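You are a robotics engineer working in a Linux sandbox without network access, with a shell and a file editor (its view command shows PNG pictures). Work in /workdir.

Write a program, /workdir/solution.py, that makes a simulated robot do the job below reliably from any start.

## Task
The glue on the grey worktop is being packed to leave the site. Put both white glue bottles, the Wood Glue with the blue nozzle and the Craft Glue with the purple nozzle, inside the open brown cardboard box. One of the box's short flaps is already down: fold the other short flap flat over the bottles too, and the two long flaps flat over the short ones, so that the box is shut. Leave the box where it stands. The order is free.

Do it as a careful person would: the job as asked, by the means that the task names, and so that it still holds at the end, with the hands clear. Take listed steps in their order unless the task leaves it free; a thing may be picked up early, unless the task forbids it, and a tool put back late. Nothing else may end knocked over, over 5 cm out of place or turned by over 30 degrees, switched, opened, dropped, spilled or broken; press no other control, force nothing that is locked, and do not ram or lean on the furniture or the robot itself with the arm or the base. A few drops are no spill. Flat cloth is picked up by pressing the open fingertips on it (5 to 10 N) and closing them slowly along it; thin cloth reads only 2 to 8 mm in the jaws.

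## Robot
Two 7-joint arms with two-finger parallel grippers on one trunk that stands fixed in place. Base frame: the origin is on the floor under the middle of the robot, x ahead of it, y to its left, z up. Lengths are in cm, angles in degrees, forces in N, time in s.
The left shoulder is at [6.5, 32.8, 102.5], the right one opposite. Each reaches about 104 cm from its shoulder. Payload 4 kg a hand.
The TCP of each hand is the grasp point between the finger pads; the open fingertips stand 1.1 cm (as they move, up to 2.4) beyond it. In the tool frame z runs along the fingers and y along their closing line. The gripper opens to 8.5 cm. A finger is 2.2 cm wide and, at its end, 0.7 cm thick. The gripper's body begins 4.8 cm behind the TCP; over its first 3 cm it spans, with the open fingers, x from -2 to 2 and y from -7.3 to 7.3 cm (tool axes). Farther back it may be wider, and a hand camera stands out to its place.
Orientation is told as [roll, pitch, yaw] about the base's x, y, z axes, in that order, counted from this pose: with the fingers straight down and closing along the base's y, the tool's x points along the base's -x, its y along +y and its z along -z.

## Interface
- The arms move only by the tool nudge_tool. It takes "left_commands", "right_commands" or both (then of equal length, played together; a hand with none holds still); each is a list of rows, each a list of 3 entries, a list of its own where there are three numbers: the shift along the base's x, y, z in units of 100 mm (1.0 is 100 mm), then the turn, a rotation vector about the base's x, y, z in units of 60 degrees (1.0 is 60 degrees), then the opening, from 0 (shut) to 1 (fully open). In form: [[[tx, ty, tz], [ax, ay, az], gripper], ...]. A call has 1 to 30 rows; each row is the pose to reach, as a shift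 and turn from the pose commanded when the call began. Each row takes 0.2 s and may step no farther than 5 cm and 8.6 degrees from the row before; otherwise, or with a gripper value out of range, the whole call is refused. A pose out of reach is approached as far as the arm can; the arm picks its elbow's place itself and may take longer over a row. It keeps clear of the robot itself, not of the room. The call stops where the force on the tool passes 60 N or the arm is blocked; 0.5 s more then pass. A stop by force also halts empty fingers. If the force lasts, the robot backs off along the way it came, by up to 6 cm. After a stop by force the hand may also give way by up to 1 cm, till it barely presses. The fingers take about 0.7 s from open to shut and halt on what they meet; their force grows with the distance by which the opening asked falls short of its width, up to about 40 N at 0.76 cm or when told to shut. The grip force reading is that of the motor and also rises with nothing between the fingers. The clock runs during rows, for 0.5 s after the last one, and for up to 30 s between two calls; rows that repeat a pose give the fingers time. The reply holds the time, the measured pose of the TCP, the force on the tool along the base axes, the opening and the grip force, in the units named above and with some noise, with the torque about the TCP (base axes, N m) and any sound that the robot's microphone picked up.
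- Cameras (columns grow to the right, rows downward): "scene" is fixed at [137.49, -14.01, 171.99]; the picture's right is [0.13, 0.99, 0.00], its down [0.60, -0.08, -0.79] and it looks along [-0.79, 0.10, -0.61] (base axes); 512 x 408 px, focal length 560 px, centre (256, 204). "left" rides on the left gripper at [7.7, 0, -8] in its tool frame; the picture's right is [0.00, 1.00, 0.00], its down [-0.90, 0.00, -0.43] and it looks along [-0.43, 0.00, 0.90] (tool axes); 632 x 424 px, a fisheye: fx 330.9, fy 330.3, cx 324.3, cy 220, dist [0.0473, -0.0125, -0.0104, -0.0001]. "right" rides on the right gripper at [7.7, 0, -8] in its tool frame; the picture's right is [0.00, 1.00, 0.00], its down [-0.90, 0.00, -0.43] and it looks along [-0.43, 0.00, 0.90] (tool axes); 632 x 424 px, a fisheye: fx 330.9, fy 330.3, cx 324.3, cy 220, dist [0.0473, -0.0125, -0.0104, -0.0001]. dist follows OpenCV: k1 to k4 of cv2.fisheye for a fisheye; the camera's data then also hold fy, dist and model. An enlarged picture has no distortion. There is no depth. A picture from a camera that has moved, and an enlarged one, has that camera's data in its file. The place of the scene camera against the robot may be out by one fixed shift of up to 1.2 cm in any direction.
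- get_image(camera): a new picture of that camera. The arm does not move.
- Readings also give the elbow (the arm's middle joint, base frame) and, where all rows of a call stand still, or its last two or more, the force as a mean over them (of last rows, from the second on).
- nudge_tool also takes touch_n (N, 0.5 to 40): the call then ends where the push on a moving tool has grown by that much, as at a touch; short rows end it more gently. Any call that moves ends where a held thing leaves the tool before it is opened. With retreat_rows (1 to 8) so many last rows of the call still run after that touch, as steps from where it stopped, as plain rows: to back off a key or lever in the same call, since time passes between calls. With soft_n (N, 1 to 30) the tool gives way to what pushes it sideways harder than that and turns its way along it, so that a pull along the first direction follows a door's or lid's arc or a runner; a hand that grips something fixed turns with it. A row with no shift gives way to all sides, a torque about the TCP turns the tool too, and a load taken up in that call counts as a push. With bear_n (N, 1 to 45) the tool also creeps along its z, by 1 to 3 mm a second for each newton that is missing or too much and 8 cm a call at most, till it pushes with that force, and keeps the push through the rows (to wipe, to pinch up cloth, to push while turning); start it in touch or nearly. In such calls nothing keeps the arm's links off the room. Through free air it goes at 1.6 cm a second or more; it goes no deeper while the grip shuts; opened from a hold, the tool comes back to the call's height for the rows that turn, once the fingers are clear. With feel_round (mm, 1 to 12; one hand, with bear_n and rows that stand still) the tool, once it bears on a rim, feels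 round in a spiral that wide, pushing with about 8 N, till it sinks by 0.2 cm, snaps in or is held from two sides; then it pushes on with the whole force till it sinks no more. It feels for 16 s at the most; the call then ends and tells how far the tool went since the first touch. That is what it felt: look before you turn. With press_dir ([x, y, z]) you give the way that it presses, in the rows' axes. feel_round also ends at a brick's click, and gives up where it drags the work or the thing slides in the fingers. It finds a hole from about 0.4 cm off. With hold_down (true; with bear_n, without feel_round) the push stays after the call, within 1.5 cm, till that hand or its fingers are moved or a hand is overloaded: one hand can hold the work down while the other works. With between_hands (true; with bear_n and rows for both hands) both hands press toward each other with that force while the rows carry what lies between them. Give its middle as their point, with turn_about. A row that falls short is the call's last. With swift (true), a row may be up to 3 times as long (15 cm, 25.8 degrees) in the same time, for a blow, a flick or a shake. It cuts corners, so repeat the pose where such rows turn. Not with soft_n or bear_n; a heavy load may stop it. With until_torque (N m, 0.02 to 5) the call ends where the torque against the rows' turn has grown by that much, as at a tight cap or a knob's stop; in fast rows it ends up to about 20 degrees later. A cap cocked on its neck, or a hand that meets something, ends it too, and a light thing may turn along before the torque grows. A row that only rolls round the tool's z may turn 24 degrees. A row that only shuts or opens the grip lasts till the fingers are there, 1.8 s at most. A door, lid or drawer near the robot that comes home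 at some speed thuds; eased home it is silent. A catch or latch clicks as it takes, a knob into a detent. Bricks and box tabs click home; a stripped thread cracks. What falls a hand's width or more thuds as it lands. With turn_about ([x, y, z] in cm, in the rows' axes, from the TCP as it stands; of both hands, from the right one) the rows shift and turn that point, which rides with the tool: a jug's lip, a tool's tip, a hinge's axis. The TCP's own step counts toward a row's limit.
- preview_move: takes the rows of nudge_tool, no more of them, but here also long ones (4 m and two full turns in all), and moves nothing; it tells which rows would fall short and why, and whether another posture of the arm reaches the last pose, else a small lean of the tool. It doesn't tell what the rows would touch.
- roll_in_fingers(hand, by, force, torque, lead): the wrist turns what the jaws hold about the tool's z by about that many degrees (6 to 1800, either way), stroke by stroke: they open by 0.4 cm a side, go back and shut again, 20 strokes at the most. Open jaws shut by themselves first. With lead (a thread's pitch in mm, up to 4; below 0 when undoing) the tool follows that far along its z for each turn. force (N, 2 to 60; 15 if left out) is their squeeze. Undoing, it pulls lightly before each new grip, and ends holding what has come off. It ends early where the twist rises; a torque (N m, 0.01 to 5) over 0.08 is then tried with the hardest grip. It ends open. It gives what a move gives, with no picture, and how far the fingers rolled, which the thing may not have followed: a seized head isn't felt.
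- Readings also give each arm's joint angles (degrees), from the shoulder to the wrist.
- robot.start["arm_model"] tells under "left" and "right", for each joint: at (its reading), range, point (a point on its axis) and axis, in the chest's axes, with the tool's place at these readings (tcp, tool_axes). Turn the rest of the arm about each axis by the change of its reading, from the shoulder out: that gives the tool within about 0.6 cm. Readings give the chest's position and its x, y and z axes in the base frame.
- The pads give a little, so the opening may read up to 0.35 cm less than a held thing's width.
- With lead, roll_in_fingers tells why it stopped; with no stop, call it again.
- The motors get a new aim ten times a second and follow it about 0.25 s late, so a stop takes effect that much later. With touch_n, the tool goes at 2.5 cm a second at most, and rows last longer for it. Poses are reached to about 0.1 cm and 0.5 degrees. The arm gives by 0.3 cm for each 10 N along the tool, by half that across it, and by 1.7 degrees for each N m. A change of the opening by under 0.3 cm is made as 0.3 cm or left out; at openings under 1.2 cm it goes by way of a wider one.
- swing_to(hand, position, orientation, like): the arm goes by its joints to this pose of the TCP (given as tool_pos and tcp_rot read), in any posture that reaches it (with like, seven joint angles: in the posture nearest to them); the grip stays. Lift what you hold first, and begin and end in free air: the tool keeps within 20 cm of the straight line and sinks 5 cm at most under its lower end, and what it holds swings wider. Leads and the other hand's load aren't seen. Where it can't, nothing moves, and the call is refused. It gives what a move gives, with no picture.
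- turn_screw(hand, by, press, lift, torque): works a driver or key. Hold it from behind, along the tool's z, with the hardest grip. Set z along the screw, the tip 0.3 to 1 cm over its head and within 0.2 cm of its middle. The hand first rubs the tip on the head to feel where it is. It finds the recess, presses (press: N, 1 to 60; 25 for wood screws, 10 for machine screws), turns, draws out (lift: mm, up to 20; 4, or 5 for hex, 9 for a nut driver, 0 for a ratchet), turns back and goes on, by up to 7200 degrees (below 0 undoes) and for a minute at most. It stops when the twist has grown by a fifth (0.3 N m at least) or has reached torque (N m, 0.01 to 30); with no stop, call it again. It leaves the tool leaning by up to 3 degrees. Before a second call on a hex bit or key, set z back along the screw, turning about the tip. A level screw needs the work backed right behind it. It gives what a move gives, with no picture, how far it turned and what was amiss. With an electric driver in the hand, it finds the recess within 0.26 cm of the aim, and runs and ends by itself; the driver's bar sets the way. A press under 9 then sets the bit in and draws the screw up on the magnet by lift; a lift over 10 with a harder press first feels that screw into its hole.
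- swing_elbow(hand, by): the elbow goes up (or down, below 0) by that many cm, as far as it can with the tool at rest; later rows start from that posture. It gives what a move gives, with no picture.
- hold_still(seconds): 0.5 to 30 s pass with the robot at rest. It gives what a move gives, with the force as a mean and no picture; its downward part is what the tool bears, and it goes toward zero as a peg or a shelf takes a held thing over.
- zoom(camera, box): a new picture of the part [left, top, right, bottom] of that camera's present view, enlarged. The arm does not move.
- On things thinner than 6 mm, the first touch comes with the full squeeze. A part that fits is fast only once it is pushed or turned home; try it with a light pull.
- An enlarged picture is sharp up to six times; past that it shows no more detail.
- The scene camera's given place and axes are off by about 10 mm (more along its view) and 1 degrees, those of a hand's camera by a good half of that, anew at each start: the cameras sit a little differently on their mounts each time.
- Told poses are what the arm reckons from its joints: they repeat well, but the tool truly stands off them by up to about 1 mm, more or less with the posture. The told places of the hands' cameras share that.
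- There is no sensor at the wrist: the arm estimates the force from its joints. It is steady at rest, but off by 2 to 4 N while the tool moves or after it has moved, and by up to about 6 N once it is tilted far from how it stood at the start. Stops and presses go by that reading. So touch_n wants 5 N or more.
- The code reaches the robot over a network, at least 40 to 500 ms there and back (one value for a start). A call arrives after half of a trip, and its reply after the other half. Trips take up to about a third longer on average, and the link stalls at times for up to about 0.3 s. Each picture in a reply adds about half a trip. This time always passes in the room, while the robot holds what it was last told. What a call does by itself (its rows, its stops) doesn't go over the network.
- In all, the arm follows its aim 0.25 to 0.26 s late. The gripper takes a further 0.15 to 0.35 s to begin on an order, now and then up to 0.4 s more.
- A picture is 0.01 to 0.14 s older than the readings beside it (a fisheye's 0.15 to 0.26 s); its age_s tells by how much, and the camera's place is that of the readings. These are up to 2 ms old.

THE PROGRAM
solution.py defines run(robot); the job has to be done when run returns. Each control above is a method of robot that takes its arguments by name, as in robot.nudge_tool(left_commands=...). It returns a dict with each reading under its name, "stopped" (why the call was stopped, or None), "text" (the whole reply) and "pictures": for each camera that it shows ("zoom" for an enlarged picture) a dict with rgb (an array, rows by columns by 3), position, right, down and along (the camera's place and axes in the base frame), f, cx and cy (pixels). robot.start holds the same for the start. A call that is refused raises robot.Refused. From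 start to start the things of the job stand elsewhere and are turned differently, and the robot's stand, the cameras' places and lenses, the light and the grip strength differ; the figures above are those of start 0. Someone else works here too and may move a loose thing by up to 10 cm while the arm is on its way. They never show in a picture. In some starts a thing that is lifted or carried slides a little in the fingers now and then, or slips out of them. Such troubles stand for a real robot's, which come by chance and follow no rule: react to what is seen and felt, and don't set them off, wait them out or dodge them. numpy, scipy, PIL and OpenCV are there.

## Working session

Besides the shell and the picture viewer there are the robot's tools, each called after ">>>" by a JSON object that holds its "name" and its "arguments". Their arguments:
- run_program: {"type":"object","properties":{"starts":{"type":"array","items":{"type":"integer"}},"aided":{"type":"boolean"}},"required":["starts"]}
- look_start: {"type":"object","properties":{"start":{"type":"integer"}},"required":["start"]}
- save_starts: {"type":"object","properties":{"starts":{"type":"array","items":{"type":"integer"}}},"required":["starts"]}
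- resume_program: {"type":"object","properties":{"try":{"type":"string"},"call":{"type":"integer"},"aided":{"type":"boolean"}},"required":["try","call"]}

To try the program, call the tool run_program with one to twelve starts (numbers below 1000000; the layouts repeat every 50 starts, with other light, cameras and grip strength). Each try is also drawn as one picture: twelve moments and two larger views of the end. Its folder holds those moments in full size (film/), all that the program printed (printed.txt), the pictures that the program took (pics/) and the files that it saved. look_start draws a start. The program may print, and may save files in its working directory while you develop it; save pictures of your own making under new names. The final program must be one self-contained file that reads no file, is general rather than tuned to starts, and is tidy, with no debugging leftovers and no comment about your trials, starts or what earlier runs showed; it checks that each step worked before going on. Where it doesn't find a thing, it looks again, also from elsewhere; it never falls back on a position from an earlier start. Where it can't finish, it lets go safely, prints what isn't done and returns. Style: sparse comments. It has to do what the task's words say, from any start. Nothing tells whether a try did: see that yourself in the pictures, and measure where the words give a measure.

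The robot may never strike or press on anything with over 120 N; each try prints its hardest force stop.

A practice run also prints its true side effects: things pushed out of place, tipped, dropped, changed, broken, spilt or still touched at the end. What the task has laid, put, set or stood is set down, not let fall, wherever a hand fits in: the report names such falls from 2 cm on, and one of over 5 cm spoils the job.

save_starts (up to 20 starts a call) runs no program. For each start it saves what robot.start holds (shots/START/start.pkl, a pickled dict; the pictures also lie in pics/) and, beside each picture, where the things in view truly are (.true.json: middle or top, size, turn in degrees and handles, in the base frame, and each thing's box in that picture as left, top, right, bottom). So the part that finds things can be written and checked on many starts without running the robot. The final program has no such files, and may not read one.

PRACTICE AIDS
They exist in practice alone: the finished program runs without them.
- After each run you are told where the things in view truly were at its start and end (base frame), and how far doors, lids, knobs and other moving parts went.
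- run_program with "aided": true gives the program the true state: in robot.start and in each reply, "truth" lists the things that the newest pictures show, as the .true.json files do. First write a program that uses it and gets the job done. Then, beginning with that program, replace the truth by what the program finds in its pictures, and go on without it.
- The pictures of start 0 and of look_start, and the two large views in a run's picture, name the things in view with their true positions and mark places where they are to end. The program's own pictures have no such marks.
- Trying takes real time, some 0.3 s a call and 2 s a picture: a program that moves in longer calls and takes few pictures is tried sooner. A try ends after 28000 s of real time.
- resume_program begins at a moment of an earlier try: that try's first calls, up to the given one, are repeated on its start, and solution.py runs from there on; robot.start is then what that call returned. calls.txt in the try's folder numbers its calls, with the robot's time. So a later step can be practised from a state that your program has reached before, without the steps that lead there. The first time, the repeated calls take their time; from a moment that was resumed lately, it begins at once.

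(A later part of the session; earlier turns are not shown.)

View /tmp/v2344.png

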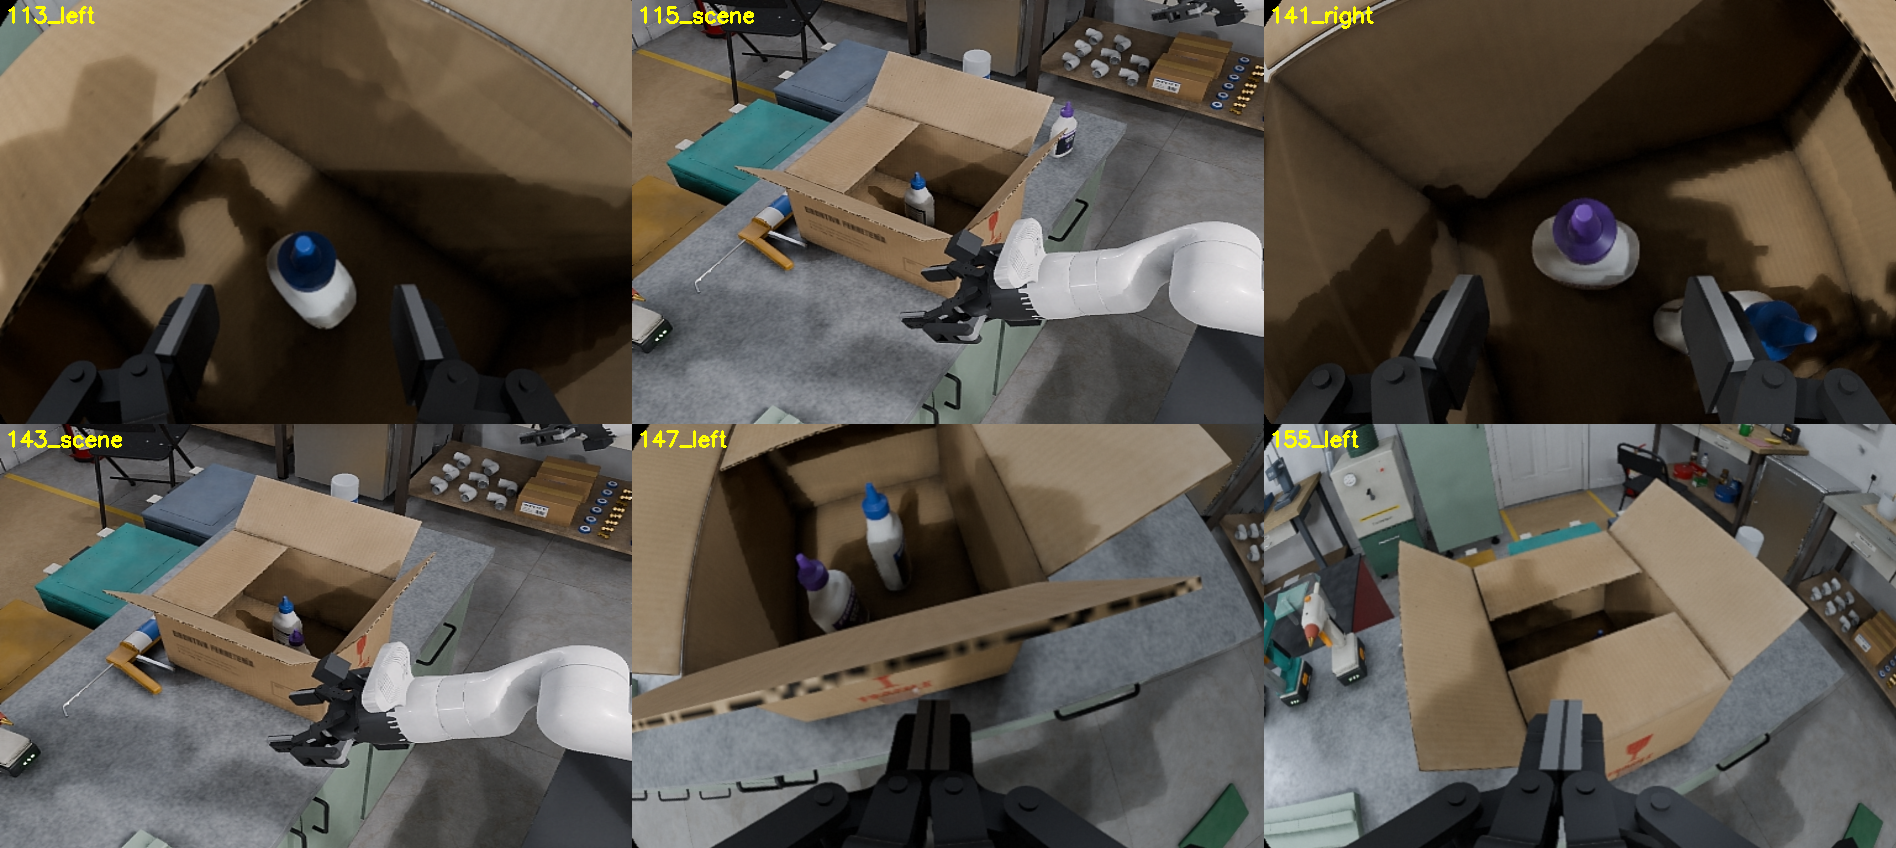

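View /workdir/runs/046_start2344/film.png

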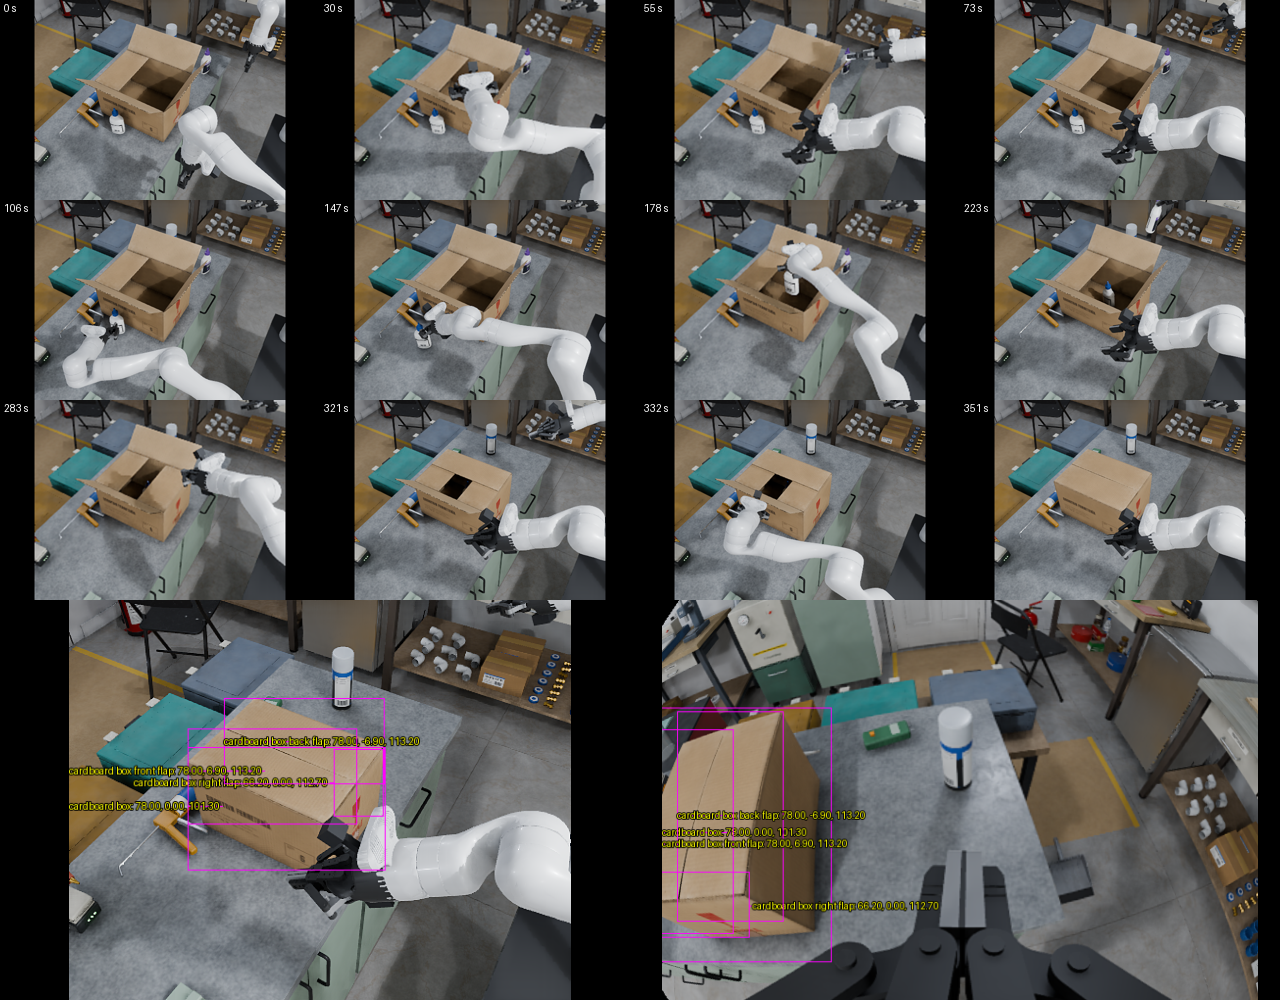

